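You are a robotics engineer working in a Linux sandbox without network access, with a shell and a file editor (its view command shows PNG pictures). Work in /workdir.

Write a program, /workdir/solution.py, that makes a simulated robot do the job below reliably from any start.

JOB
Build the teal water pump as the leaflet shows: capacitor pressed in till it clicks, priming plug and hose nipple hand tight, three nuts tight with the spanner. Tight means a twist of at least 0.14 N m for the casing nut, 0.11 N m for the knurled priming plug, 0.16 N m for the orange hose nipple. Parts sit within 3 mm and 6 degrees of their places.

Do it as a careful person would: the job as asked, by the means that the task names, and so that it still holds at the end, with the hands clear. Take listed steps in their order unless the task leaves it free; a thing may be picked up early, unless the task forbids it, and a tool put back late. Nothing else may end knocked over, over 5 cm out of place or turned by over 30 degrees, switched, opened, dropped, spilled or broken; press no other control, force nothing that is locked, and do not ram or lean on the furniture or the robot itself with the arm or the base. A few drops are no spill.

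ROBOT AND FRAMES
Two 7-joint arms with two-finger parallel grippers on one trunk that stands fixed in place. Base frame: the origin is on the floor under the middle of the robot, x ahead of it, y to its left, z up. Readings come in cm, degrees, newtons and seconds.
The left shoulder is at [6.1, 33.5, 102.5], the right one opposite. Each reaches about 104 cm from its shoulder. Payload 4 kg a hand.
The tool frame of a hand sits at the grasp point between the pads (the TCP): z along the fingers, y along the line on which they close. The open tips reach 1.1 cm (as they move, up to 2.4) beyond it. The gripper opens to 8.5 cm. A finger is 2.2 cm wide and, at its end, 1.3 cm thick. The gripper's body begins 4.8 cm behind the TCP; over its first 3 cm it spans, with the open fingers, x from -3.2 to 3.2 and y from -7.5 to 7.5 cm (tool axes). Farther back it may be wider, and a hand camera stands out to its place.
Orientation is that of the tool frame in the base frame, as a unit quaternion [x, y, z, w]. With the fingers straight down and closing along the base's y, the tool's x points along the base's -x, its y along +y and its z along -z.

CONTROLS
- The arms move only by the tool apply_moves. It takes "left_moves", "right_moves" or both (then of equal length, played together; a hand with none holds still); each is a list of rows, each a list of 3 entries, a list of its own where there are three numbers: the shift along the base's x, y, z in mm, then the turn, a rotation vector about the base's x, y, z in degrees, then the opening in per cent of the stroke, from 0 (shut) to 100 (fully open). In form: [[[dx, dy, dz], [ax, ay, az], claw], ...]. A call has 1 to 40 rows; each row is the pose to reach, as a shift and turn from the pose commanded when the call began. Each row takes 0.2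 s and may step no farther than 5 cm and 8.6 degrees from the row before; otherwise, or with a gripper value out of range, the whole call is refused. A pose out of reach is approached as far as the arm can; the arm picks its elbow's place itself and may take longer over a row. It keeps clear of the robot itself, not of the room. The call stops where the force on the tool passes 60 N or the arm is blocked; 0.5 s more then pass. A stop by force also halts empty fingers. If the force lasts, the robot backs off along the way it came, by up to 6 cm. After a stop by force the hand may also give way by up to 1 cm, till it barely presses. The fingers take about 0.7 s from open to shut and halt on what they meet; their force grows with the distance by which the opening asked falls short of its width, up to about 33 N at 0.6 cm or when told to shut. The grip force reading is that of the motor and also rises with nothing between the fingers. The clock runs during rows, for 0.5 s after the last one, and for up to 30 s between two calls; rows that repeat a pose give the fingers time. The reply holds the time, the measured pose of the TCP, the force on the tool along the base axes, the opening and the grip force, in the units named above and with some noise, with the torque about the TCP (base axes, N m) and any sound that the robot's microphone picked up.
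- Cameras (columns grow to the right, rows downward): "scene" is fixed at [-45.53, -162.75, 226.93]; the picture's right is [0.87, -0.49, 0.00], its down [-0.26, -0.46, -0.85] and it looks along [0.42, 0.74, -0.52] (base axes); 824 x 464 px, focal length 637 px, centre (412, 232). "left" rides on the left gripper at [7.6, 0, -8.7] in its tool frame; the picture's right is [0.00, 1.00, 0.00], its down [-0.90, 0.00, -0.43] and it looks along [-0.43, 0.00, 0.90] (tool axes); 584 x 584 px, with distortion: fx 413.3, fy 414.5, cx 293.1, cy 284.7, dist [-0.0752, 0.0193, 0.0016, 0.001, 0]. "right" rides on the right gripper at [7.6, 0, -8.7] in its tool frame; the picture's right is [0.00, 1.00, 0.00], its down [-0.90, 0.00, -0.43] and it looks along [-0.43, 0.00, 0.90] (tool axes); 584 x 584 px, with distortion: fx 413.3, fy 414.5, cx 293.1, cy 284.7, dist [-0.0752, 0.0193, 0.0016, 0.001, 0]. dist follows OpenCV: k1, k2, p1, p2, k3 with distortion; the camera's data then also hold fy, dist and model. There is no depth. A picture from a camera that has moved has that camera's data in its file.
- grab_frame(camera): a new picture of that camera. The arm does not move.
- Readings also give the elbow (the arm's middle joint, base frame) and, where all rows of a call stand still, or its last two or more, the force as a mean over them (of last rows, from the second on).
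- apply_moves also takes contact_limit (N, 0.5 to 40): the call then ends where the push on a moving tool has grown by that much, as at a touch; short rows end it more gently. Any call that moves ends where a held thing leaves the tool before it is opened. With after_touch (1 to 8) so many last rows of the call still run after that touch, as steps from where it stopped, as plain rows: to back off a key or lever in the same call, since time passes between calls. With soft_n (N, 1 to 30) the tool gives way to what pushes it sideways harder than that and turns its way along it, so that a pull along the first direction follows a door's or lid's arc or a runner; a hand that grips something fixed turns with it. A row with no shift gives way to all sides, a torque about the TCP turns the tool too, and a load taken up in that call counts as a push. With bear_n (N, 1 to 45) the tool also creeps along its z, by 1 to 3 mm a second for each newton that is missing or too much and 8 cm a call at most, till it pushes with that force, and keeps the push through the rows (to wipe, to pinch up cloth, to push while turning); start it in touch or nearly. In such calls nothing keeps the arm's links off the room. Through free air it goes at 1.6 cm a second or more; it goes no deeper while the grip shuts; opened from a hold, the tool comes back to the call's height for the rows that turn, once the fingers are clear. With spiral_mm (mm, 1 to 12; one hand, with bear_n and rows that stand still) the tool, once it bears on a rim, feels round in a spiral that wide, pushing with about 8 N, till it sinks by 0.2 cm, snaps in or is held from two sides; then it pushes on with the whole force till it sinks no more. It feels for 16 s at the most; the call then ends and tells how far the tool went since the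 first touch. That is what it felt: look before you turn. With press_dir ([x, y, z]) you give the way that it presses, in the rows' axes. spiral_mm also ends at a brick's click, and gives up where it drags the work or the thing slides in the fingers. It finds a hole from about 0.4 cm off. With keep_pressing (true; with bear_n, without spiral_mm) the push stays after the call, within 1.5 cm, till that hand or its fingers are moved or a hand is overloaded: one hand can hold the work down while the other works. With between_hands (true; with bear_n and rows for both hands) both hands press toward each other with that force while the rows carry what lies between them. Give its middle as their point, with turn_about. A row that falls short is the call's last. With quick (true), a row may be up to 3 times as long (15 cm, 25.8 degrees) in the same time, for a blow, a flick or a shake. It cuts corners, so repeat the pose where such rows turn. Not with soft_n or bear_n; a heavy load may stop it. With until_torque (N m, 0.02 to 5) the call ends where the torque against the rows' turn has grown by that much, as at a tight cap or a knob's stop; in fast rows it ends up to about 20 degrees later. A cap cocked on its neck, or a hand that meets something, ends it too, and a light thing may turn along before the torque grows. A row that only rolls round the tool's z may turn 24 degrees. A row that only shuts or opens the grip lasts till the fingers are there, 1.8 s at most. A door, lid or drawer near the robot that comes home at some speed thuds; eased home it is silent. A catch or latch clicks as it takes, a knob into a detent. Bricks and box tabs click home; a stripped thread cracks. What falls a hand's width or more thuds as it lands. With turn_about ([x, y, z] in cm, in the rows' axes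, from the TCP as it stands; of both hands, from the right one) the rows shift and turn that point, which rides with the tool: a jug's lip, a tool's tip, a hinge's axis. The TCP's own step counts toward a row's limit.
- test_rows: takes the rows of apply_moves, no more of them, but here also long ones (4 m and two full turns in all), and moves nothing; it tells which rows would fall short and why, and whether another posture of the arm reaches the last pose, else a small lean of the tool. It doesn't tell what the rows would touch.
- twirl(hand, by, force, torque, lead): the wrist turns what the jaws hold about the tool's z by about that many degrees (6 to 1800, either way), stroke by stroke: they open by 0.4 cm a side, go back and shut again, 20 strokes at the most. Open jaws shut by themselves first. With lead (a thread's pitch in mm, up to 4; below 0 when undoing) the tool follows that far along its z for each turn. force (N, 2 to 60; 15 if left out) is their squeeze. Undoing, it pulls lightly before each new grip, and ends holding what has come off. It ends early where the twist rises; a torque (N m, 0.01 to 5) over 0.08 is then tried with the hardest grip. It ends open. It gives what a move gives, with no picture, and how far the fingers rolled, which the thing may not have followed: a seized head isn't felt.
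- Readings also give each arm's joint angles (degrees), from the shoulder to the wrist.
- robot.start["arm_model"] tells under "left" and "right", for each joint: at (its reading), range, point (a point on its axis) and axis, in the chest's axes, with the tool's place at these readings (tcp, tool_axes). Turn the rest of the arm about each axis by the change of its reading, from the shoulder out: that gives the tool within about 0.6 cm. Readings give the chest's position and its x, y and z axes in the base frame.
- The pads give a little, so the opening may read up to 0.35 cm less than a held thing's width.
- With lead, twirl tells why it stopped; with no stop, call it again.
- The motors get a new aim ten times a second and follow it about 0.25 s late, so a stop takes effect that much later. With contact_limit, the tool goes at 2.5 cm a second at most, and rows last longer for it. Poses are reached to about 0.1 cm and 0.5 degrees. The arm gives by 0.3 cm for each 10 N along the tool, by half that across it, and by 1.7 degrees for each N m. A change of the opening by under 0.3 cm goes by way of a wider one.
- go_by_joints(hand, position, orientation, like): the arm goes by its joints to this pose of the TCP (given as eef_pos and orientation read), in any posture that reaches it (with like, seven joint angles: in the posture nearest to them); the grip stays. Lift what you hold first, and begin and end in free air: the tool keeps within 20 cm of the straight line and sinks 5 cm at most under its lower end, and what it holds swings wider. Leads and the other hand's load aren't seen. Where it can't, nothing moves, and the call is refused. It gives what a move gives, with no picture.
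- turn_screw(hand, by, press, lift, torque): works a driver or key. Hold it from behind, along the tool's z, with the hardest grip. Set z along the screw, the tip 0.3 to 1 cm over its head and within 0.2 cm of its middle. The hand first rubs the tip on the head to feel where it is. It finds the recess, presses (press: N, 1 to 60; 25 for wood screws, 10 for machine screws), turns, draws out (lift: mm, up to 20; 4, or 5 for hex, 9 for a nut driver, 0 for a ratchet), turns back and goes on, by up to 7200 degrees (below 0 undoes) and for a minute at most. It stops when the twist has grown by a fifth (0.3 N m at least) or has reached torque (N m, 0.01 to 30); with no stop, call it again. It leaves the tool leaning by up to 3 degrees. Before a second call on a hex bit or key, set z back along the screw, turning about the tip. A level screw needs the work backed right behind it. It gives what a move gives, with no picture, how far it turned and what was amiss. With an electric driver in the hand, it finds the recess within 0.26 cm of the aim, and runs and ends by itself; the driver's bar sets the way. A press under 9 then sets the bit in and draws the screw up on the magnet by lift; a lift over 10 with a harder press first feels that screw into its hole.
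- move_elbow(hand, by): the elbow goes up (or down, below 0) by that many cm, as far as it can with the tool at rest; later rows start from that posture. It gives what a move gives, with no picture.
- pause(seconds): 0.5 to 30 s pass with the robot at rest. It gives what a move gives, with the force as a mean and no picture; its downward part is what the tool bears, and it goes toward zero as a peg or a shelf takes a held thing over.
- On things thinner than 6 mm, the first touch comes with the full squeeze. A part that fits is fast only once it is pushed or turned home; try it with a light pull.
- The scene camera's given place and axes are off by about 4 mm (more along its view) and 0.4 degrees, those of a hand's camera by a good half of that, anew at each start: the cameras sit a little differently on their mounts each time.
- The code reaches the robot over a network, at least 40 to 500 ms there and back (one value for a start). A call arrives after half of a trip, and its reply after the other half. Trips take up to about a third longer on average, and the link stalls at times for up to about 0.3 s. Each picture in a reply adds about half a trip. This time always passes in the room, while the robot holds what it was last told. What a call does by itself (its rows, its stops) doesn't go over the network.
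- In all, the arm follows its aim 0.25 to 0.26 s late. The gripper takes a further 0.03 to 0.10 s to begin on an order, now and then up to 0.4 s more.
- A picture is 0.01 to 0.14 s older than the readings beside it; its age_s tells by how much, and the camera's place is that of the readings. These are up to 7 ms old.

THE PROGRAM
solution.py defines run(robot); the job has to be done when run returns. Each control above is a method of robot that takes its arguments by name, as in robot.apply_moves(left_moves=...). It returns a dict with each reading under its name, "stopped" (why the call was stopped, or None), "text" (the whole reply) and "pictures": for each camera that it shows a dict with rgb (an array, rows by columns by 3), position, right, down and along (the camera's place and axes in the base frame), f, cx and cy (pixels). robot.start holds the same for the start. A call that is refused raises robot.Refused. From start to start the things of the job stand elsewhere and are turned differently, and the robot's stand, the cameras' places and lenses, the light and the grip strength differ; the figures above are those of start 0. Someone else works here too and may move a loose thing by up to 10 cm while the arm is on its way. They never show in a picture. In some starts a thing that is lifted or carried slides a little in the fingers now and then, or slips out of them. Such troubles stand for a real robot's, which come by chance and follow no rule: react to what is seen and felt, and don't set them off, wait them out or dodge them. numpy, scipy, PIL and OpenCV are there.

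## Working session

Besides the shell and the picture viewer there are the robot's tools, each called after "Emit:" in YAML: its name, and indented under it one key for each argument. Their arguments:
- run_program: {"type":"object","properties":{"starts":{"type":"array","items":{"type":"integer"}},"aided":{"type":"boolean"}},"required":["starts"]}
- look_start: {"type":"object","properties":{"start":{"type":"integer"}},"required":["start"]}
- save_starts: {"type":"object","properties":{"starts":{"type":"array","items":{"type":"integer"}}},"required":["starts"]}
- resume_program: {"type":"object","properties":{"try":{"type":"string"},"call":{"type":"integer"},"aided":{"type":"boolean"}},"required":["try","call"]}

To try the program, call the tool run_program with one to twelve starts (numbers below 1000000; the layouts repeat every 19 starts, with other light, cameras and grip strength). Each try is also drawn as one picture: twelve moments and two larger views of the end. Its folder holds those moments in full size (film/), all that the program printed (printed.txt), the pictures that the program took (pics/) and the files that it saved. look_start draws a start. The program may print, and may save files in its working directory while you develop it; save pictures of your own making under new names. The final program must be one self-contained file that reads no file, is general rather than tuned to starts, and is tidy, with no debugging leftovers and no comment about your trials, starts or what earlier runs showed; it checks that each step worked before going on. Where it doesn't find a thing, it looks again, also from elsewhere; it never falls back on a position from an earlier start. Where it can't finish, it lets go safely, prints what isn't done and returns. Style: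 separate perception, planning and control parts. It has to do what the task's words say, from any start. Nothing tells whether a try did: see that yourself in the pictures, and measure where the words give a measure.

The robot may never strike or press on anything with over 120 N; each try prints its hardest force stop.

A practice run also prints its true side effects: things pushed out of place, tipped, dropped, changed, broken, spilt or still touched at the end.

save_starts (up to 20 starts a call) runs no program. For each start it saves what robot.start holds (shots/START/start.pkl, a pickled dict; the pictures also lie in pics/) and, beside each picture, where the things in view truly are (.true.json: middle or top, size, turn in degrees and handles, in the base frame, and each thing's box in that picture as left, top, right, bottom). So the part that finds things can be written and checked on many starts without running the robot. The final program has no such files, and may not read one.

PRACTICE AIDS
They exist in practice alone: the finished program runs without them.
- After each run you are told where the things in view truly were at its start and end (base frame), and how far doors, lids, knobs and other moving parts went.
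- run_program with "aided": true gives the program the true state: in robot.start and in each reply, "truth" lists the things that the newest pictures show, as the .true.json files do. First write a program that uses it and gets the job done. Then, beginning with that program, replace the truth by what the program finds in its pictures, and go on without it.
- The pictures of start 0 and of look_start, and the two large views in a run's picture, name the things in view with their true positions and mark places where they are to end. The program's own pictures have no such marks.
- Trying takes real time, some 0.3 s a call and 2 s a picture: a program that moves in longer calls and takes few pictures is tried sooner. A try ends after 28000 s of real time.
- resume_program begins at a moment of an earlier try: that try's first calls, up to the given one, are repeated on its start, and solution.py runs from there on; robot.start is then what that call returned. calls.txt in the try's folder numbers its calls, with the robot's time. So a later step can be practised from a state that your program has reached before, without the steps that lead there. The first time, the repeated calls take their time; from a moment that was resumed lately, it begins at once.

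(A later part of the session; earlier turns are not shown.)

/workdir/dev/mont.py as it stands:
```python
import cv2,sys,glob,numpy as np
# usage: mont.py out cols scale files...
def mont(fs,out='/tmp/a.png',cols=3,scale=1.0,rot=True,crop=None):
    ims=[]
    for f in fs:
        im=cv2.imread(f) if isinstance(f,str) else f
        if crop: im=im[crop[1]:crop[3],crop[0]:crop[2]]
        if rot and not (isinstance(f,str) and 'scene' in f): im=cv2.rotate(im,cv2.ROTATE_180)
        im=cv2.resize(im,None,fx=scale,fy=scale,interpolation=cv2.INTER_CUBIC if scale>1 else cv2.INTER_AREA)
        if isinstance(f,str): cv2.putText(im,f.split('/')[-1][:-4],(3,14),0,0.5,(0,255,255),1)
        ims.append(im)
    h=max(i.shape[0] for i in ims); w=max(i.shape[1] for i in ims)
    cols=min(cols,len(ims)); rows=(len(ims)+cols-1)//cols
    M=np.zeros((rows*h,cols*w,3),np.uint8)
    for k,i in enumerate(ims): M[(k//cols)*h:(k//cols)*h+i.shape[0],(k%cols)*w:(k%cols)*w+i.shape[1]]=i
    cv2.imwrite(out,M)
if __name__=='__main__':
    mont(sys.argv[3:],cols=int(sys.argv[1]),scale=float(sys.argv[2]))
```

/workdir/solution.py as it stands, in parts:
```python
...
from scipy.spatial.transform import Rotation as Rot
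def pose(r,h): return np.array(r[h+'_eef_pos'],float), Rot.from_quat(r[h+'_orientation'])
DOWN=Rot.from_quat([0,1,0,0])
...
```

View /tmp/a.png

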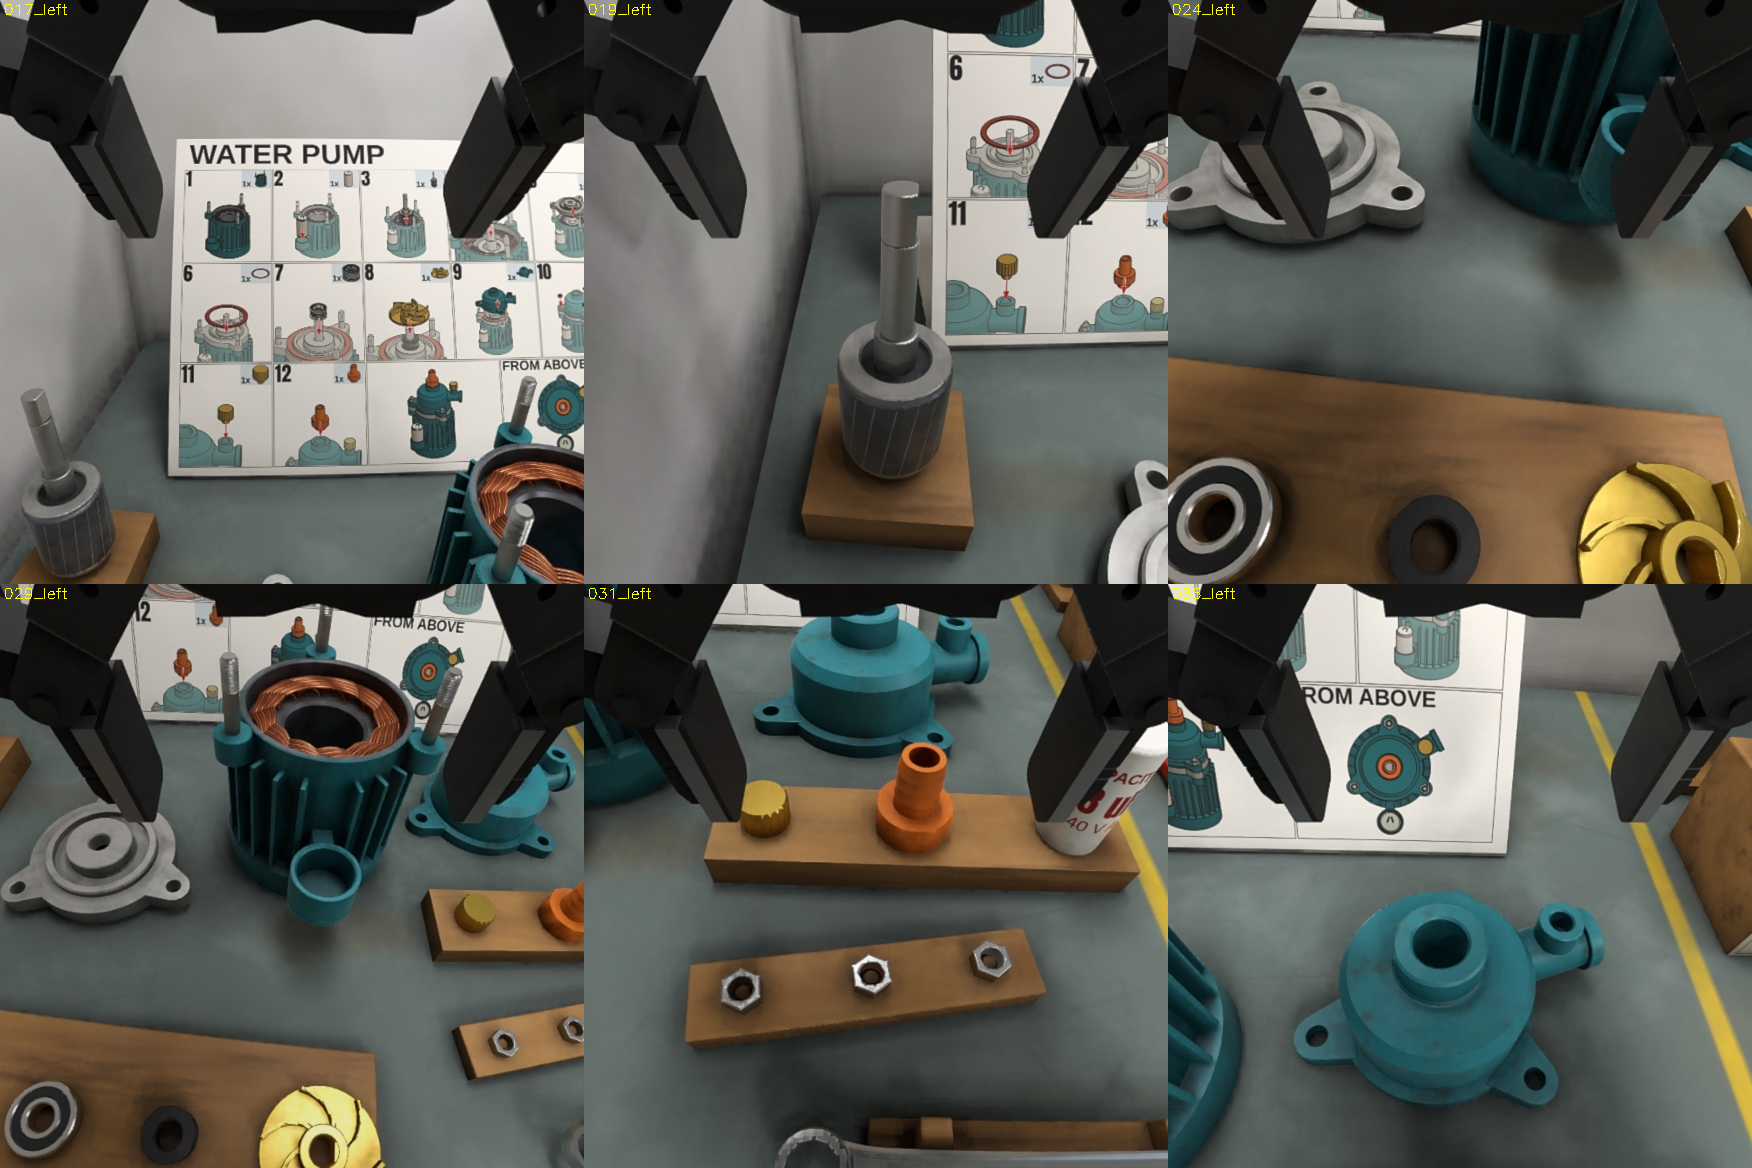

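```bash
cd /workdir; cat > dev/kin.py <<'E'
import numpy as np, pickle
from scipy.spatial.transform import Rotation as Rot
from scipy.optimize import least_squares
class Kin:
    def __init__(s,start,h):
        m=start['arm_model'][h]; s.at=np.array(m['at']); s.pt=np.array(m['point']); s.ax=np.array(m['axis']); s.rng=np.array(m['range'])
        s.tcp=np.array(m['tcp']); s.R=np.array(m['tool_axes']).T; s.c=np.array(start['chest position'])
    def fk(s,q):
        R=np.eye(3); t=np.zeros(3); pts=[]
        for i in range(7):
            pts.append(R@s.pt[i]+t+s.c)
            Ri=Rot.from_rotvec(s.ax[i]/np.linalg.norm(s.ax[i])*np.radians(q[i]-s.at[i])).as_matrix()
            t=t+R@(s.pt[i]-Ri@s.pt[i]); R=R@Ri
        return R@s.tcp+t+s.c,R@s.R,np.array(pts)
    def ik(s,p,R,q0):
        def f(q):
            a,b,_=s.fk(q); return np.r_[a-p,Rot.from_matrix(b@R.T).as_rotvec()*30,(q[2]-q0[2])*0.001]
        r=least_squares(f,q0,bounds=(s.rng[:,0],s.rng[:,1])); return r.x,np.abs(r.fun[:6]).max()
def ori(yaw=0,tilt=0):
    return Rot.from_euler('z',yaw,degrees=True)*Rot.from_euler('y',-tilt,degrees=True)*Rot.from_quat([1,0,0,0])
if __name__=='__main__':
    st=pickle.load(open('shots/0/start.pkl','rb'))
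    k=Kin(st,'left')
    print(k.fk([0,0,0,0,0,0,0]))
    print(k.fk([19.2, 29.8, 51.0, 65.4, -22.8, 94.4, -154.0])[:2])
    for p,y,t in [([55,33,105],0,0),([69,30,92],0,0),([74.5,30,92],0,0),([69,30,99],0,0),([85,55,86],15,45),([82,8,80],-18,25),([71,3,81],-25,15),([77,45,78],0,10),([71,10,81],0,0)]:
        q,e=k.ik(np.array(p),ori(y,t).as_matrix(),np.array([0,30,0,70,0,80,0.])); print(p,y,t,q.round(0),round(e,3),k.fk(q)[2][3].round(0))
E
python3 dev/kin.py
```

```text
(array([  5.98017998,  32.84401257, 206.92298313]), array([[-9.99999995e-01,  1.63055223e-04, -6.17380470e-05],
       [-1.63046059e-04, -9.99999997e-01,  1.35419631e-05],
       [-6.17458382e-05,  1.35420296e-05,  1.00000001e+00]]), array([[  5.99      ,  32.98      ,  89.63      ],
       [  5.99080681,  33.51600312, 102.47      ],
       [  5.98575714,  34.15712343, 123.50501698],
       [  5.9907011 ,  33.51182213, 144.5436781 ],
       [  5.98889084,  32.87332562, 165.3800146 ],
       [  5.98350267,  32.85651297, 175.97298342],
       [  5.98247703,  32.84240065, 192.72298341]]))
(array([ 54.87597483,  39.84670124, 109.95982978]), array([[-9.99999215e-01,  1.23346586e-03,  2.63651767e-04],
       [ 1.23345972e-03,  9.99999249e-01,  1.44445042e-05],
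       [-2.63623750e-04,  1.47796991e-05, -9.99999975e-01]]))
[55, 33, 105] 0 0 [-0. 25. -0. 73. -0. 82.  0.] 0.0 [ 24.  34. 141.]
[69, 30, 92] 0 0 [ 3. 50.  0. 52. -0. 78. -3.] 0.0 [ 38.  32. 129.]
[74.5, 30, 92] 0 0 [ 2. 62.  0. 27. -0. 91. -2.] 0.0 [ 43.  32. 122.]
[69, 30, 99] 0 0 [ 3. 49.  0. 42. -0. 90. -3.] 0.0 [ 38.  32. 130.]
[85, 55, 86] 15 45 [-16.  55.   0.  70.  -4.   9.   5.] 0.0 [ 39.  43. 126.]
[82, 8, 80] -18 25 [18. 65. -0. 49.  0. 42. -0.] 0.0 [ 42.  22. 120.]
[71, 3, 81] -25 15 [25. 58. -0. 59. -0. 48.  0.] 0.0 [ 38.  19. 125.]
[77, 45, 78] 0 10 [-10.  64.   0.  49.  -2.  57.  12.] 0.0 [ 43.  40. 121.]
[71, 10, 81] 0 0 [ 19.  66.   0.  38.  -0.  76. -19.] 0.0 [ 42.  21. 120.]
```

```bash
cd /workdir; cat > dev/base0.py <<'E'
import numpy as np, cv2, pickle
from scipy.spatial.transform import Rotation as Rot
def pose(r,h='left'): return np.array(r[h+'_eef_pos'],float), Rot.from_quat(r[h+'_orientation'])
def ori(yaw=0,tilt=0):
    return Rot.from_euler('z',yaw,degrees=True)*Rot.from_euler('y',-tilt,degrees=True)*Rot.from_quat([1,0,0,0])
CAM=np.array([7.6,0,-8.7]); LOOK=np.array([-0.43,0,0.903])
class R:
    def __init__(s,robot,claw=100):
        s.robot=robot; s.last=robot.start; s.claw=claw; s.shots=[]
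    def rep(s,tag,r,p=None,R=None):
        s.last=r; pm,Rm=pose(r)
        e='' if p is None else f"err {np.round(pm-p,2)} {np.degrees((Rm*R.inv()).magnitude()):.2f}"
        snd=[l for l in r['text'].split('\n') if not any(l.startswith(k) for k in ('t:','left_','right_','chest','left joints','truth'))]
        print(f"{tag} t{r['t']} at {pm} {e} F{r['left_force']} T{r['left_wrist_torque']} w{r['left_width']} g{r['left_grip_force']} q{[int(x) for x in r['left_joint angles']]}",r['stopped'] or '',' '.join(snd))
        return r
    def move(s,p=None,R=None,claw=None,v=4.0,w=7.5,hold=0,quiet=False,**kw):
        p0,R0=pose(s.last); R=R0 if R is None else R; p=p0 if p is None else np.array(p,float)
        if claw is not None: s.claw=claw
        d=p-p0; rv=(R*R0.inv()).as_rotvec(degrees=True)
        n=int(max(1,np.ceil(np.linalg.norm(d)/v),np.ceil(np.linalg.norm(rv)/w)))
        rows=[[list(d*10*(i+1)/n),list(rv*(i+1)/n),s.claw] for i in range(n)]
        rows+=[rows[-1]]*hold
        r=s.robot.apply_moves(left_moves=rows,**kw)
        if quiet and not r['stopped'] and np.linalg.norm(pose(r)[0]-p)<0.5: s.last=r; return r
        return s.rep('move',r,p,R)
    def rel(s,d=(0,0,0),rv=(0,0,0),n=1,claw=None,hold=0,**kw):
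        if claw is not None: s.claw=claw
        rows=[[list(np.array(d,float)*10*(i+1)/n),list(np.array(rv,float)*(i+1)/n),s.claw] for i in range(n)]
        rows+=[rows[-1]]*hold
        return s.rep(f'rel{d}{rv}',s.robot.apply_moves(left_moves=rows,**kw))
    def grip(s,claw): return s.rel(claw=claw)
    def home(s):
        return s.rep('home',s.robot.go_by_joints(hand='left',position=[55,33,106],orientation=[1,0,0,0],like=[0,25,0,73,0,82,0]))
    def snap(s,tag=''):
        r=s.robot.grab_frame(camera='left'); pic=dict(r['pictures']['left']); pic['tcp']=s.last['left_eef_pos']; pic['quat']=s.last['left_orientation']; pic['tag']=tag; pic['truth']=r.get('truth'); pic['width']=s.last['left_width']
        s.shots.append(pic); return pic
    def look(s,at,dist,yaw,tilt,tag=''):
        Rt=ori(yaw,tilt); c=np.array(at)-dist*Rt.apply(LOOK)
        s.move(c-Rt.apply(CAM),Rt,quiet=True); return s.snap(tag)
    def save(s,fn='shots.pkl'): pickle.dump(s.shots,open(fn,'wb'))
E
cat dev/base0.py > solution.py; cat >> solution.py <<'E'
def run(robot):
    a=R(robot)
    r=robot.go_by_joints(hand='right',position=[37,-35,108],orientation=[0,1,0,0]); a.last=r
    a.home()
    for yaw,t in [(0,25),(0,0),(70,15),(-70,15),(140,0),(-140,0)]:
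        a.look([62,32,75],38,yaw,t,'cal')
    a.look([65,15,75],35,0,25,'ov'); a.look([70,46,75],35,0,25,'ov')
    H=[76.8,29.9,85]
    a.look(H,21,0,25,'hous'); a.look(H,21,0,45,'hous'); a.look(H,22,-60,30,'hous'); a.look(H,22,60,30,'hous')
    a.look([74,45,76],30,0,25,'shield')
    a.look([73,44,76],19,10,25,'shield'); a.look([73,44,76],19,10,50,'shield')
    a.look([80.2,55,86],22,25,45,'rotor'); a.look([80.2,55,86],22,25,30,'rotor')
    a.look([58.3,52,76],18,0,25,'gasket'); a.look([58.3,52,76],18,0,-10,'gasket')
    a.look([57,40,76],16,0,25,'bs'); a.look([57,40,76],16,0,-10,'bs')
    a.look([56,30,76],16,0,25,'imp'); a.look([56,30,76],16,0,-10,'imp')
    a.look([55.3,9.4,76],20,0,25,'sp'); a.look([55.3,9.4,76],20,0,-10,'sp')
    a.look([61.5,15,76],16,0,25,'nut'); a.look([61.5,15,76],17,0,-5,'nut')
    a.look([68.5,13,77],21,0,25,'fit'); a.look([68.5,13,77],21,0,50,'fit')
    a.look([68.5,8,80],18,-20,25,'cap')
    a.look([80,14,80],22,-15,30,'cas');a.look([80,14,78],22,-15,55,'cas')
    a.save()
E
```

```text
(no output)
```

Emit:
run_program:
  starts: [0]
  aided: true

```text
start 0: the program ran to its end; ended at 84 s after 66 calls; force stops 0; side effects: none; picture: runs/004_start0/film.png
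truly, at the start (base frame, cm): teal pump housing middle [74.6, 29.9, 81.4], turned -90.0 degrees; pump rotor middle [80.2, 56.5, 82.3], turned -95.0 degrees; pump bearing middle [57.4, 43.0, 75.5], turned -96.0 degrees; end shield middle [74.0, 43.7, 75.3], turned -87.0 degrees; red gasket middle [58.3, 52.1, 76.1], turned -96.0 degrees; shaft seal middle [56.8, 37.0, 75.7], turned -96.0 degrees; brass impeller middle [56.1, 30.0, 75.7], turned -96.0 degrees; teal pump casing middle [80.5, 14.8, 77.1], turned -101.0 degrees; pump capacitor middle [68.5, 6.2, 78.7], turned -90.0 degrees; casing nut middle [60.9, 19.8, 75.5], turned -82.0 degrees; casing nut middle [61.5, 15.3, 75.5], turned -82.0 degrees; casing nut middle [62.1, 10.8, 75.5], turned -82.0 degrees; knurled priming plug middle [68.5, 19.9, 76.1], turned -90.0 degrees; orange hose nipple middle [68.5, 13.5, 77.2], turned -90.0 degrees; pump parts board middle [57.3, 42.2, 75.0], turned -96.0 degrees; spanner middle [55.3, 9.4, 75.8], turned -92.0 degrees
truly, at the end (base frame, cm): teal pump housing middle [74.6, 29.9, 81.4], turned -90.0 degrees; pump rotor middle [80.2, 56.5, 82.3], turned -95.0 degrees; pump bearing middle [57.4, 43.0, 75.5], turned -96.0 degrees; end shield middle [74.0, 43.7, 75.3], turned -87.0 degrees; red gasket middle [58.3, 52.1, 76.1], turned -96.0 degrees; brass impeller middle [56.1, 30.0, 75.7], turned -96.0 degrees; teal pump casing middle [80.5, 14.8, 77.1], turned -101.0 degrees; pump capacitor middle [68.5, 6.2, 78.7], turned -90.0 degrees; knurled priming plug middle [68.5, 19.9, 76.1], turned -90.0 degrees; orange hose nipple middle [68.5, 13.5, 77.2], turned -90.0 degrees; fittings holder middle [68.5, 12.7, 74.9], turned -90.0 degrees; spanner middle [55.3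, 9.4, 75.8], turned -92.0 degrees; red plug middle [75.5, -3.2, 74.6], turned -90.0 degrees; red plug middle [75.5, -7.2, 74.6], turned -90.0 degrees; red test lead middle [62.4, -5.2, 74.2]; yellow plug middle [75.5, -11.2, 74.6], turned -90.0 degrees
home t11.6 at [ 55.01  32.99 106.01]  F[0.4, 0.7, 0.0] T[0.05, 0.03, -0.01] w8.54 g0.1 q[0, 25, 1, 71, 0, 83, 0]  
move t27.6 at [ 56.32  34.06 101.83] err [ 1.02 -3.56  1.22] 26.21 F[-0.1, -0.6, 0.0] T[-0.01, 0.02, 0.0] w8.54 g0.1 q[-29, 38, -53, 71, 27, 84, 173] stopped in row 19 (left hand): the arm was blocked (upper arm on something outside); the commanded pose is now the measured one the left upper arm leant on something, up to 64 N hardest press of base, trunk or arm so far: 63 N stops so far: 1 stopped in row 19 (left hand): the arm was blocked (upper arm on something outside); the commanded pose is now the measured one
move t42.4 at [72.41 31.07 94.24] err [-2.4  -2.27 -1.36] 35.03 F[0.3, 0.4, 0.4] T[-0.01, -0.01, 0.02] w8.54 g0.0 q[-27, 39, -34, 91, 13, 19, 21] stopped in row 6 (left hand): the arm was blocked (upper arm on something outside); the commanded pose is now the measured one the left upper arm leant on something, up to 37 N hardest press of base, trunk or arm so far: 63 N stops so far: 2 stopped in row 6 (left hand): the arm was blocked (upper arm on something outside); the commanded pose is now the measured one
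move t58.7 at [56.85 49.46 83.66] err [ 1.62 -2.54  0.75] 1.19 F[-0.8, -0.9, 0.0] T[0.02, 0.01, 0.02] w8.54 g0.1 q[-34, 34, -15, 111, -8, 11, 32] stopped in row 7 (left hand): the arm was blocked (upper arm on something outside); the commanded pose is now the measured one the left forearm leant on something, up to 50 N hardest press of base, trunk or arm so far: 63 N stops so far: 3 stopped in row 7 (left hand): the arm was blocked (upper arm on something outside); the commanded pose is now the measured one
```

```bash
cd /workdir; ls runs/004_start0/ runs/004_start0/film; python3 dev/mont.py 2 1 shots/0/pics/000_scene.png shots/4/pics/000_scene.png shots/7/pics/000_scene.png shots/12/pics/000_scene.png; cat shots/{4,7,12}/pics/000_scene.json
```

```text
runs/004_start0/:
calls.txt
film
film.png
pics
printed.txt
shots.pkl
solution.py

runs/004_start0/film:
00_0s.png
01_12s.png
02_18s.png
03_34s.png
04_40s.png
05_45s.png
06_51s.png
07_59s.png
08_65s.png
09_76s.png
10_82s.png
11_84s.png
{"position": [-87.58, -211.58, 138.31], "right": [0.832, -0.5548, 0.0], "down": [-0.0872, -0.1308, -0.9876], "along": [0.5479, 0.8216, -0.1572], "f": 637.4, "cx": 412.0, "cy": 232.0, "age_s": 0.112}{"position": [-61.87, -189.82, 195.82], "right": [0.8741, -0.4858, 0.0], "down": [-0.1856, -0.3339, -0.9242], "along": [0.449, 0.8078, -0.382], "f": 637.4, "cx": 412.0, "cy": 232.0, "age_s": 0.079}{"position": [-51.83, -188.71, 201.64], "right": [0.873, -0.4878, 0.0], "down": [-0.1993, -0.3566, -0.9128], "along": [0.4452, 0.7968, -0.4085], "f": 637.4, "cx": 412.0, "cy": 232.0, "age_s": 0.042}
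```

View /tmp/a.png

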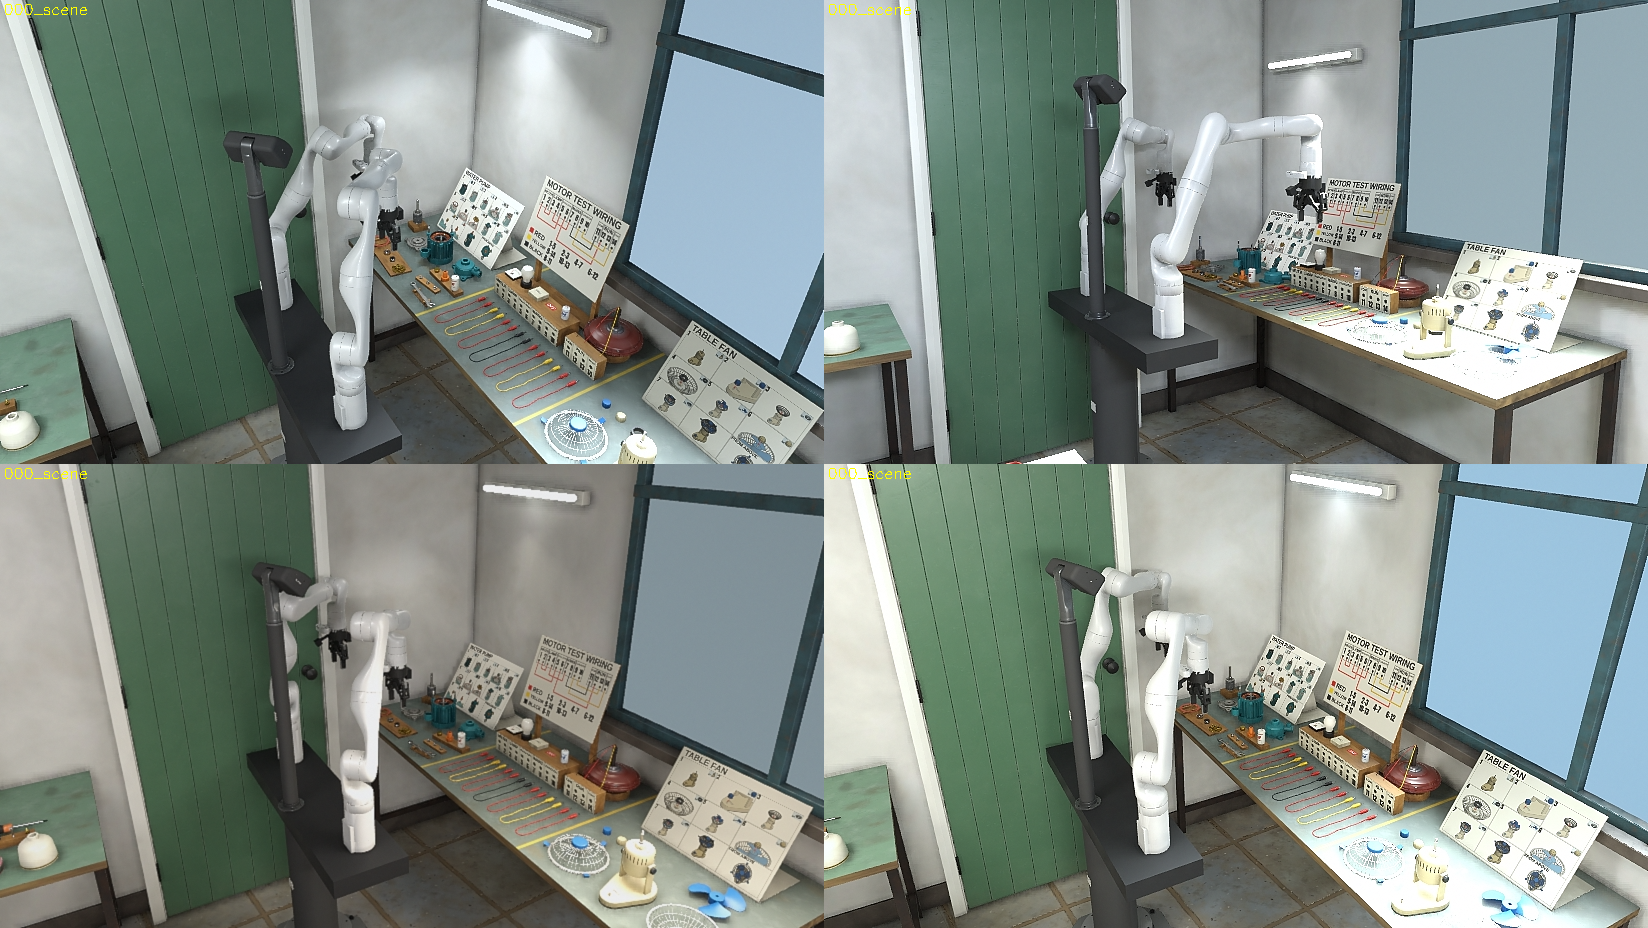

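```bash
cd /workdir; cat > dev/sh.py <<'E'
import pickle,sys,cv2,numpy as np
sys.path.insert(0,'/workdir/dev')
from mont import mont
def load(run,fn='shots.pkl'):
    import glob
    return pickle.load(open(glob.glob(f'/workdir/runs/{int(run):03d}_*')[0]+'/'+fn,'rb'))
if __name__=='__main__':
    S=load(sys.argv[1]); cols=int(sys.argv[2]); sc=float(sys.argv[3])
    idx=[int(i) for i in sys.argv[4].split(',')] if len(sys.argv)>4 else range(len(S))
    crop=[int(i) for i in sys.argv[5].split(',')] if len(sys.argv)>5 else None
    ims=[]
    for i in idx:
        im=cv2.cvtColor(S[i]['rgb'],cv2.COLOR_RGB2BGR).copy()
        if crop: im=im[crop[1]:crop[3],crop[0]:crop[2]].copy()
        cv2.putText(im,f"{i} {S[i]['tag']}",(3,14),0,0.5,(0,255,255),1); ims.append(im)
    mont(ims,cols=cols,scale=sc,rot=False)
E
python3 dev/sh.py 4 3 1 0,6,7,8,9,13
```

```text
(no output)
```

View /tmp/a.png

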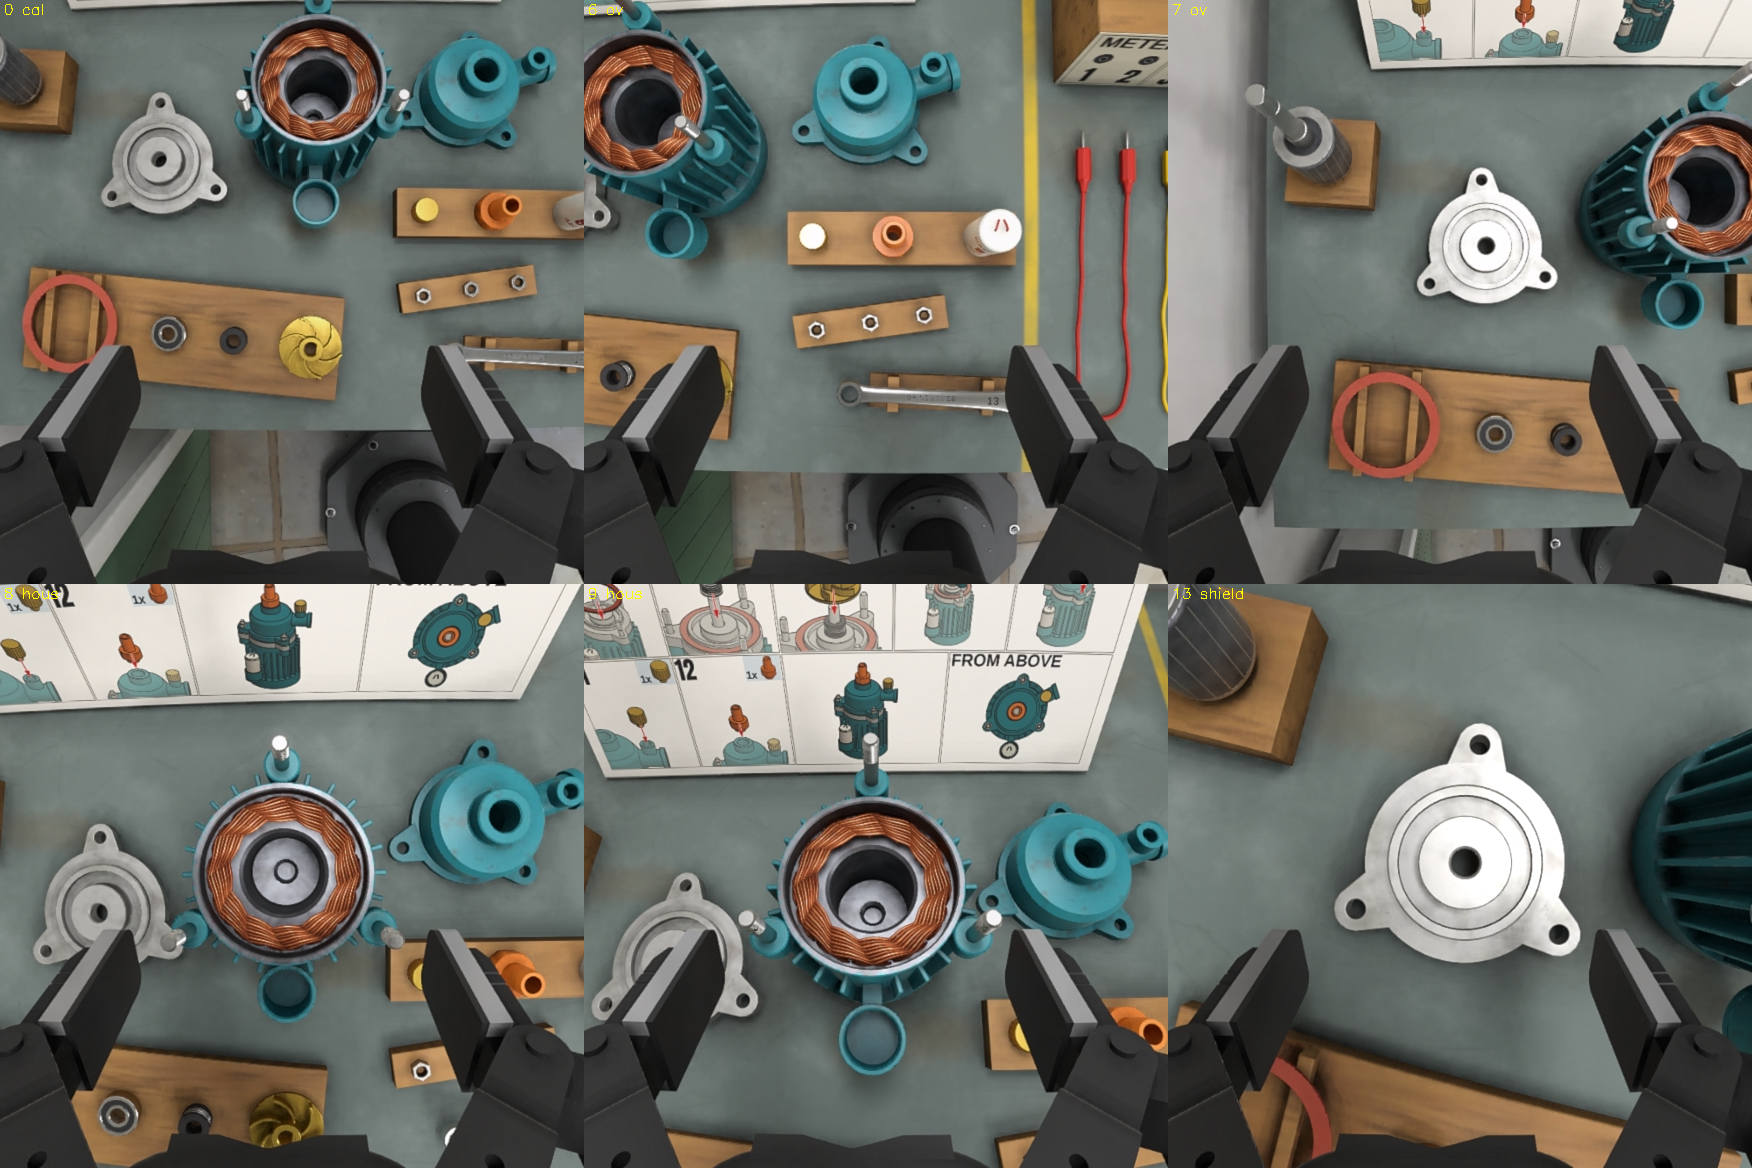

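```bash
cd /workdir; cat > dev/cal0.py <<'E'
import sys,time; sys.path.insert(0,'/workdir/dev')
from sh import load
import numpy as np,cv2,itertools
from scipy.spatial.transform import Rotation as Rot
from scipy.optimize import least_squares
class View:
    def __init__(s,pic,mount=np.zeros(6)):
        s.rgb=pic['rgb']; s.K=np.array([[pic['f'],0,pic['cx']],[0,pic.get('fy',pic['f']),pic['cy']],[0,0,1.]]); s.dist=np.array(pic.get('dist',[0]*5),float)
        s.R0=Rot.from_matrix(np.array([pic['right'],pic['down'],pic['along']]).T).as_matrix(); s.p0=np.array(pic['position'],float); s.set(mount)
    def set(s,m):
        s.R=s.R0@Rot.from_rotvec(m[3:6]).as_matrix(); s.p=s.p0+s.R0@m[:3]
    def project(s,P):
        c=(np.asarray(P,float)-s.p)@s.R; x=c[...,0]/c[...,2]; y=c[...,1]/c[...,2]; k1,k2,p1,p2,k3=s.dist
        r=x*x+y*y; g=1+r*(k1+r*(k2+r*k3))
        return np.stack([(x*g+2*p1*x*y+p2*(r+2*x*x))*s.K[0,0]+s.K[0,2],(y*g+p1*(r+2*y*y)+2*p2*x*y)*s.K[1,1]+s.K[1,2]],-1)
    def norm(s,uv):
        n=cv2.undistortPointsIter(np.asarray(uv,float).reshape(-1,1,2),s.K,s.dist,None,None,(3,20,1e-9)).reshape(-1,2); return np.c_[n,np.ones(len(n))]
    def rays(s,uv):
        d=s.norm(uv)@s.R.T; return d/np.linalg.norm(d,axis=1,keepdims=True)
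    def at(s,uv,z):
        d=s.rays(uv); return s.p+d*((z-s.p[2])/d[:,2])[:,None]
def tri(obs):
    A=np.zeros((3,3));b=np.zeros(3)
    for v,uv in obs:
        d=v.rays([uv])[0]; M=np.eye(3)-np.outer(d,d); A+=M; b+=M@v.p
    P=np.linalg.solve(A,b); return P,[float(np.linalg.norm(v.project(P)-uv).round(1)) for v,uv in obs]
def calib(V,ext=False):
    sift=cv2.SIFT_create(contrastThreshold=0.02,enable_precise_upscale=True)
    F=[]
    for v in V:
        k,d=sift.detectAndCompute(cv2.cvtColor(v.rgb,cv2.COLOR_RGB2GRAY),None); F.append((np.array([p.pt for p in k]),d))
    bf=cv2.BFMatcher(); I=[];J=[];A=[];B=[]
    for i,j in itertools.combinations(range(len(V)),2):
        m=[a for a,b in bf.knnMatch(F[i][1],F[j][1],k=2) if a.distance<0.75*b.distance]
        if not m: continue
        a=F[i][0][[x.queryIdx for x in m]]; b=F[j][0][[x.trainIdx for x in m]]
        ok=np.linalg.norm(a-b,axis=1)>3
        I+=[i]*ok.sum();J+=[j]*ok.sum();A.append(a[ok]);B.append(b[ok])
    I=np.array(I);J=np.array(J);A=np.vstack(A);B=np.vstack(B)
    R0=np.array([v.R0 for v in V]);P0=np.array([v.p0 for v in V])
    def res(m,full=False):
        off=m[6:8] if ext else 0
        a=V[0].norm(A+off);b=V[0].norm(B+off)
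        R=R0@Rot.from_rotvec(m[3:6]).as_matrix();P=P0+R0@m[:3]
        da=np.einsum('nij,nj->ni',R[I],a);db=np.einsum('nij,nj->ni',R[J],b)
        t=P[J]-P[I]; e=np.einsum('ni,ni->n',np.cross(da,db),t)
        return 413*e/np.sqrt((np.cross(t,da)**2).sum(1)+(np.cross(t,db)**2).sum(1))
    m=np.zeros(8 if ext else 6)
    for sc in (3,1,0.4):
        r=least_squares(res,m,loss='cauchy',f_scale=sc,x_scale=[1,1,1,.03,.03,.03,10,10][:len(m)]); m=r.x
    e=res(m); good=np.abs(e)<1
    cov=np.linalg.inv(r.jac.T@r.jac)*0.3**2
    print(len(e),good.sum(),'rms',e[good].std().round(3),'t',m[:3].round(3),'r',np.degrees(m[3:6]).round(3),m[6:].round(2),'sd',np.sqrt(np.diag(cov))[:3].round(3))
    return m[:6]
if __name__=='__main__':
    S=load(4); V=[View(p) for p in S]
    t=time.time(); calib(V[:6]); print(time.time()-t); calib(V[:4]); calib(V[:8]); calib(V[6:]); m=calib(V); calib(V,True); np.save('/workdir/dev/m0.npy',m)
    for p,v in list(zip(S,V))[:6]:
        Rt=Rot.from_quat(p['quat']).as_matrix(); print((Rt.T@(v.p0-p['tcp'])).round(3),Rot.from_matrix(Rt.T@v.R0).as_rotvec(degrees=True).round(2))
E
python3 dev/cal0.py
```

```text
1428 551 rms 0.405 t [0.411 0.07  0.017] r [-0.235 -0.051  0.088] [] sd [0.014 0.013 0.137]
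2.0243711471557617
707 301 rms 0.385 t [  0.654   0.129 -18.306] r [-0.249 -0.099  0.323] [] sd [0.063 0.027 5.315]
2370 751 rms 0.411 t [ 0.391  0.06  -0.191] r [-0.227 -0.005 -0.108] [] sd [0.008 0.012 0.027]
17583 3528 rms 0.395 t [0.396 0.091 0.017] r [-0.154 -0.032  0.107] [] sd [0.004 0.003 0.004]
28439 5712 rms 0.416 t [ 0.44   0.085 -0.026] r [-0.177 -0.073  0.085] [] sd [0.003 0.003 0.004]
28439 5699 rms 0.415 t [ 0.428  0.078 -0.028] r [-0.161 -0.106  0.082] [0.39 0.21] sd [0.004 0.004 0.004]
[ 7.6   -0.009 -8.737] [-19.94 -19.95  88.29]
[ 7.567 -0.09  -8.655] [-20.16 -19.94  88.19]
[ 7.547e+00  7.000e-03 -8.732e+00] [-20.07 -20.04  88.35]
[ 7.542e+00 -8.000e-03 -8.706e+00] [-20.03 -19.88  88.31]
[ 7.57   0.01  -8.743] [-19.93 -20.    88.3 ]
[ 7.549  0.039 -8.746] [-19.88 -19.95  88.42]
```

```bash
cd /workdir; cat >> dev/base0.py <<'E'
class Kin:
    def __init__(s,start,h):
        m=start['arm_model'][h]; s.at=np.array(m['at']); s.pt=np.array(m['point'])+start['chest position']; s.ax=np.array(m['axis']); s.rng=np.array(m['range'])
        s.ax/=np.linalg.norm(s.ax,axis=1,keepdims=True)
        s.tcp=np.array(m['tcp'])+start['chest position']; s.R=np.array(m['tool_axes']).T
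    def fk(s,q):
        Rs=Rot.from_rotvec(s.ax*np.radians(q-s.at)[:,None]).as_matrix()
        R=np.eye(3); t=np.zeros(3); pts=[]; axs=[]
        for i in range(7):
            pts.append(R@s.pt[i]+t); axs.append(R@s.ax[i])
            t=t+R@(s.pt[i]-Rs[i]@s.pt[i]); R=R@Rs[i]
        return R@s.tcp+t,R@s.R,np.array(pts),np.array(axs)
    def ik(s,p,Rt,sw):
        yaw=np.degrees(np.arctan2(Rt[1,0],Rt[0,0]))
        q=np.array([0,45,sw,60,0,60,np.clip(-yaw,-170,170)],float); free=[0,1,3,4,5,6]
        for _ in range(80):
            a,b,pts,axs=s.fk(q); e=np.r_[p-a,30*Rot.from_matrix(Rt@b.T).as_rotvec()]
            if np.abs(e).max()<0.02: return q,pts
            J=np.c_[np.cross(axs,a-pts),30*axs].T[:,free]
            d=np.degrees(np.linalg.solve(J.T@J+2*np.eye(6),J.T@e)); q[free]+=d*min(1,20/np.abs(d).max())
            q=np.clip(q,s.rng[:,0]+2,s.rng[:,1]-2)
        return None,None
def _go(s,p,Rt,quiet=False):
    if not hasattr(s,'kin'): s.kin=Kin(s.robot.start,'left') if 'arm_model' in s.robot.start else pickle.load(open('/workdir/dev/kin.pkl','rb'))
    for sw in (10,20,30,40,50,60):
        q,pts=s.kin.ik(np.array(p,float),Rt.as_matrix(),sw)
        if q is not None and pts[3][1]<36: break
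    if q is None: print('no ik',p); return None
    try: r=s.robot.go_by_joints(hand='left',position=[float(x) for x in p],orientation=[float(x) for x in Rt.as_quat()],like=[float(x) for x in q])
    except s.robot.Refused as e: print('refused',p,e); return None
    if quiet: s.last=r; return r
    print('   like',q.round(0)); return s.rep('go',r,np.array(p),Rt)
R.go=_go
def _look(s,at,dist,yaw,tilt,tag='',quiet=True):
    Rt=ori(yaw,tilt); c=np.array(at)-dist*Rt.apply(LOOK)
    if s.go(c-Rt.apply(CAM),Rt,quiet) is None: return
    s.last=s.robot.pause(seconds=0.5); return s.snap(tag)
R.look=_look
E
cat dev/base0.py > solution.py; cat >> solution.py <<'E'
def run(robot):
    a=R(robot)
    r=robot.go_by_joints(hand='right',position=[37,-35,108],orientation=[0,1,0,0]); a.last=r
    a.home()
    a.move([60,30,100]); 
    for i in range(3): a.rep('p',robot.pause(seconds=0.5))
    a.rel((0.05,0,0)); a.rep('p',robot.pause(seconds=0.5))
    a.rel((0.05,0,0)); a.rep('p',robot.pause(seconds=0.5))
    a.rel((-0.05,0.05,0)); a.rep('p',robot.pause(seconds=0.5))
    a.go([55,33,106],ori(0,10))
    for i in range(2): a.rep('p',robot.pause(seconds=0.5))
    for yaw,t in [(0,25),(0,0),(70,15),(-70,15),(140,0),(-140,0)]:
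        a.look([62,30,75],38,yaw,t,'cal',False)
    a.look([65,15,75],35,0,25,'ov'); a.look([70,46,75],35,0,25,'ov')
    H=[76.8,29.9,85]
    a.look(H,21,0,25,'hous'); a.look(H,21,0,60,'hous'); a.look([72,30,82],22,0,80,'hous'); a.look(H,24,40,70,'hous')
    a.look([73,44,76],19,10,25,'shield'); a.look([73,44,76],20,10,70,'shield')
    a.look([80.2,55,84],22,30,75,'rotor'); a.look([80.2,55,86],22,25,35,'rotor')
    a.look([58.3,51,76],18,0,25,'gasket'); a.look([58.3,51,76],18,0,-20,'gasket')
    a.look([57,40,76],16,0,25,'bs'); a.look([57,40,76],16,0,-25,'bs')
    a.look([56,30,76],16,0,25,'imp'); a.look([56,30,76],16,0,-25,'imp')
    a.look([55.3,9.4,76],20,0,25,'sp'); a.look([55.3,9.4,76],20,0,-20,'sp')
    a.look([61.5,15,76],16,0,25,'nut'); a.look([61.5,15,76],18,0,-10,'nut')
    a.look([68.5,13,77],21,0,25,'fit'); a.look([68.5,13,77],21,0,70,'fit')
    a.look([68.5,8,81],18,-20,25,'cap')
    a.look([80,14,80],22,-15,30,'cas');a.look([80,14,78],22,-15,75,'cas')
    a.save()
E
```

```text
(no output)
```

Emit:
run_program:
  starts: [0]

```text
start 0: the program ran to its end; ended at 233 s after 108 calls; force stops 0; side effects: pm housing is still touched; picture: runs/005_start0/film.png
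truly, at the start (base frame, cm): teal pump housing middle [74.6, 29.9, 81.4], turned -90.0 degrees; pump rotor middle [80.2, 56.5, 82.3], turned -95.0 degrees; pump bearing middle [57.4, 43.0, 75.5], turned -96.0 degrees; end shield middle [74.0, 43.7, 75.3], turned -87.0 degrees; red gasket middle [58.3, 52.1, 76.1], turned -96.0 degrees; shaft seal middle [56.8, 37.0, 75.7], turned -96.0 degrees; brass impeller middle [56.1, 30.0, 75.7], turned -96.0 degrees; teal pump casing middle [80.5, 14.8, 77.1], turned -101.0 degrees; pump capacitor middle [68.5, 6.2, 78.7], turned -90.0 degrees; casing nut middle [60.9, 19.8, 75.5], turned -82.0 degrees; casing nut middle [61.5, 15.3, 75.5], turned -82.0 degrees; casing nut middle [62.1, 10.8, 75.5], turned -82.0 degrees; knurled priming plug middle [68.5, 19.9, 76.1], turned -90.0 degrees; orange hose nipple middle [68.5, 13.5, 77.2], turned -90.0 degrees; pump parts board middle [57.3, 42.2, 75.0], turned -96.0 degrees; spanner middle [55.3, 9.4, 75.8], turned -92.0 degrees
truly, at the end (base frame, cm): teal pump housing middle [70.2, 29.2, 81.4], turned -118.0 degrees; pump rotor middle [80.2, 56.5, 82.3], turned -95.0 degrees; red gasket middle [58.3, 52.1, 76.1], turned -96.0 degrees; brass impeller middle [56.1, 30.0, 75.7], turned -96.0 degrees; teal pump casing middle [80.5, 14.8, 77.1], turned -101.0 degrees; pump capacitor middle [68.5, 6.2, 78.7], turned -90.0 degrees; orange hose nipple middle [68.5, 13.5, 77.2], turned -90.0 degrees; fittings holder middle [68.5, 12.7, 74.9], turned -90.0 degrees; spanner middle [55.3, 9.4, 75.8], turned -92.0 degrees; red plug middle [75.5, -3.2, 74.6], turned -90.0 degrees; red test lead middle [62.4, -5.2, 74.2]; red plug middle [75.5, -7.2, 74.6], turned -90.0 degrees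; yellow plug middle [75.5, -11.2, 74.6], turned -90.0 degrees; pump parts board middle [57.3, 42.2, 75.0], turned -96.0 degrees; leaflet middle [98.8, 32.6, 87.2], turned -89.0 degrees; yellow test lead middle [62.4, -13.2, 74.2]
t15.1 at [59.99 29.96 99.94]  F[0.1, 0.3, 0.3] T[0.02, 0.02, 0.03] w8.54 g0.0 q[3, 33, 1, 68, 0, 77, -2]  
p t16.1 at [59.99 29.95 99.94]  F[0.4, -0.1, -0.5] T[0.0, 0.03, 0.0] w8.54 g0.1 q[3, 33, 1, 68, 0, 77, -2]  
rel(0.05, 0, 0)(0, 0, 0) t16.9 at [59.99 29.95 99.94]  F[0.3, -0.3, -0.1] T[0.03, 0.03, 0.01] w8.54 g0.1 q[3, 33, 1, 68, 0, 77, -2]  
p t17.9 at [59.99 29.95 99.94]  F[0.3, -0.3, 1.0] T[-0.02, -0.02, -0.01] w8.54 g0.1 q[3, 33, 1, 68, 0, 77, -2]  
rel(0.05, 0, 0)(0, 0, 0) t18.7 at [59.99 29.95 99.94]  F[-0.6, 0.0, -0.2] T[0.02, 0.0, 0.02] w8.54 g0.2 q[3, 33, 1, 68, 0, 77, -2]  
p t19.7 at [59.99 29.96 99.94]  F[-0.5, -0.3, -0.2] T[0.0, -0.03, 0.03] w8.54 g0.0 q[3, 33, 1, 68, 0, 77, -2]  
rel(-0.05, 0.05, 0)(0, 0, 0) t20.5 at [60.02 30.07 99.95]  F[0.6, 0.3, 0.3] T[0.01, 0.01, -0.01] w8.54 g0.1 q[3, 33, 1, 68, 0, 78, -2]  
p t21.5 at [60.02 30.05 99.95]  F[0.0, 0.6, -0.1] T[-0.01, -0.01, 0.03] w8.54 g0.1 q[3, 33, 1, 68, 0, 78, -2]  
   like [ 7. 18. 10. 84. -4. 69.  3.]
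go t23.1 at [ 55.    32.98 105.97] err [ 0.   -0.02 -0.03] 0.25 F[0.2, -0.4, 0.5] T[0.03, 0.0, 0.01] w8.54 g0.1 q[5, 17, 8, 83, -3, 68, 3]  
p t24.2 at [ 54.98  33.01 106.01]  F[0.5, -0.6, 0.1] T[0.01, 0.0, -0.01] w8.54 g0.1 q[5, 17, 8, 83, -3, 69, 3]  
p t25.2 at [ 54.98  33.01 106.01]  F[-0.3, 0.1, 0.3] T[0.02, 0.01, 0.01] w8.54 g0.1 q[5, 17, 8, 83, -3, 69, 3]  
   like [12. 16. 10. 99. -2. 41. -1.]
go t27.4 at [ 59.06  29.97 101.91] err [-0.04 -0.03  0.  ] 0.21 F[-0.4, -0.5, 0.4] T[0.0, -0.01, 0.01] w8.54 g0.0 q[11, 15, 9, 98, -2, 41, -1]  
   like [ 5. 53. 10. 30. -8. 97.  0.]
go t32.4 at [ 70.77  29.98 100.65] err [ 0.03 -0.02  0.04] 0.28 F[0.0, -1.3, -0.1] T[0.0, 0.01, -0.01] w8.54 g0.0 q[4, 52, 8, 30, -7, 96, 0]  
   like [ 14.  34.  10.  66.   9.  77. -78.]
go t38.1 at [ 62.62  31.68 102.02] err [-0.   -0.02  0.02] 0.11 F[-1.0, -0.1, 1.2] T[0.0, -0.01, 0.0] w8.54 g0.1 q[15, 34, 11, 65, 8, 77, -77]  
   like [  2.  33.  10.  68. -21.  77.  80.]
go t48.0 at [ 62.59  28.29 102.02] err [-0.03 -0.01  0.02] 0.24 F[-0.5, -1.0, -0.2] T[0.03, 0.02, 0.01] w8.54 g0.0 q[1, 33, 8, 67, -19, 76, 79]  
   like [   3.   27.   10.   79.   -5.   75. -133.]
go t60.5 at [ 55.31  35.61 100.57] err [ 0.01 -0.01 -0.04] 0.29 F[-0.1, -0.7, -0.1] T[-0.01, 0.02, 0.01] w8.54 g0.0 q[4, 27, 12, 78, -6, 74, -131]  
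   like [ 16.  28.  10.  77.  -5.  75. 134.]
go t75.7 at [ 55.29  24.37 100.63] err [-0.01 -0.01  0.02] 0.35 F[-0.7, -0.9, -0.6] T[0.02, 0.04, 0.02] w8.54 g0.1 q[13, 27, 6, 77, -2, 74, 132]
```

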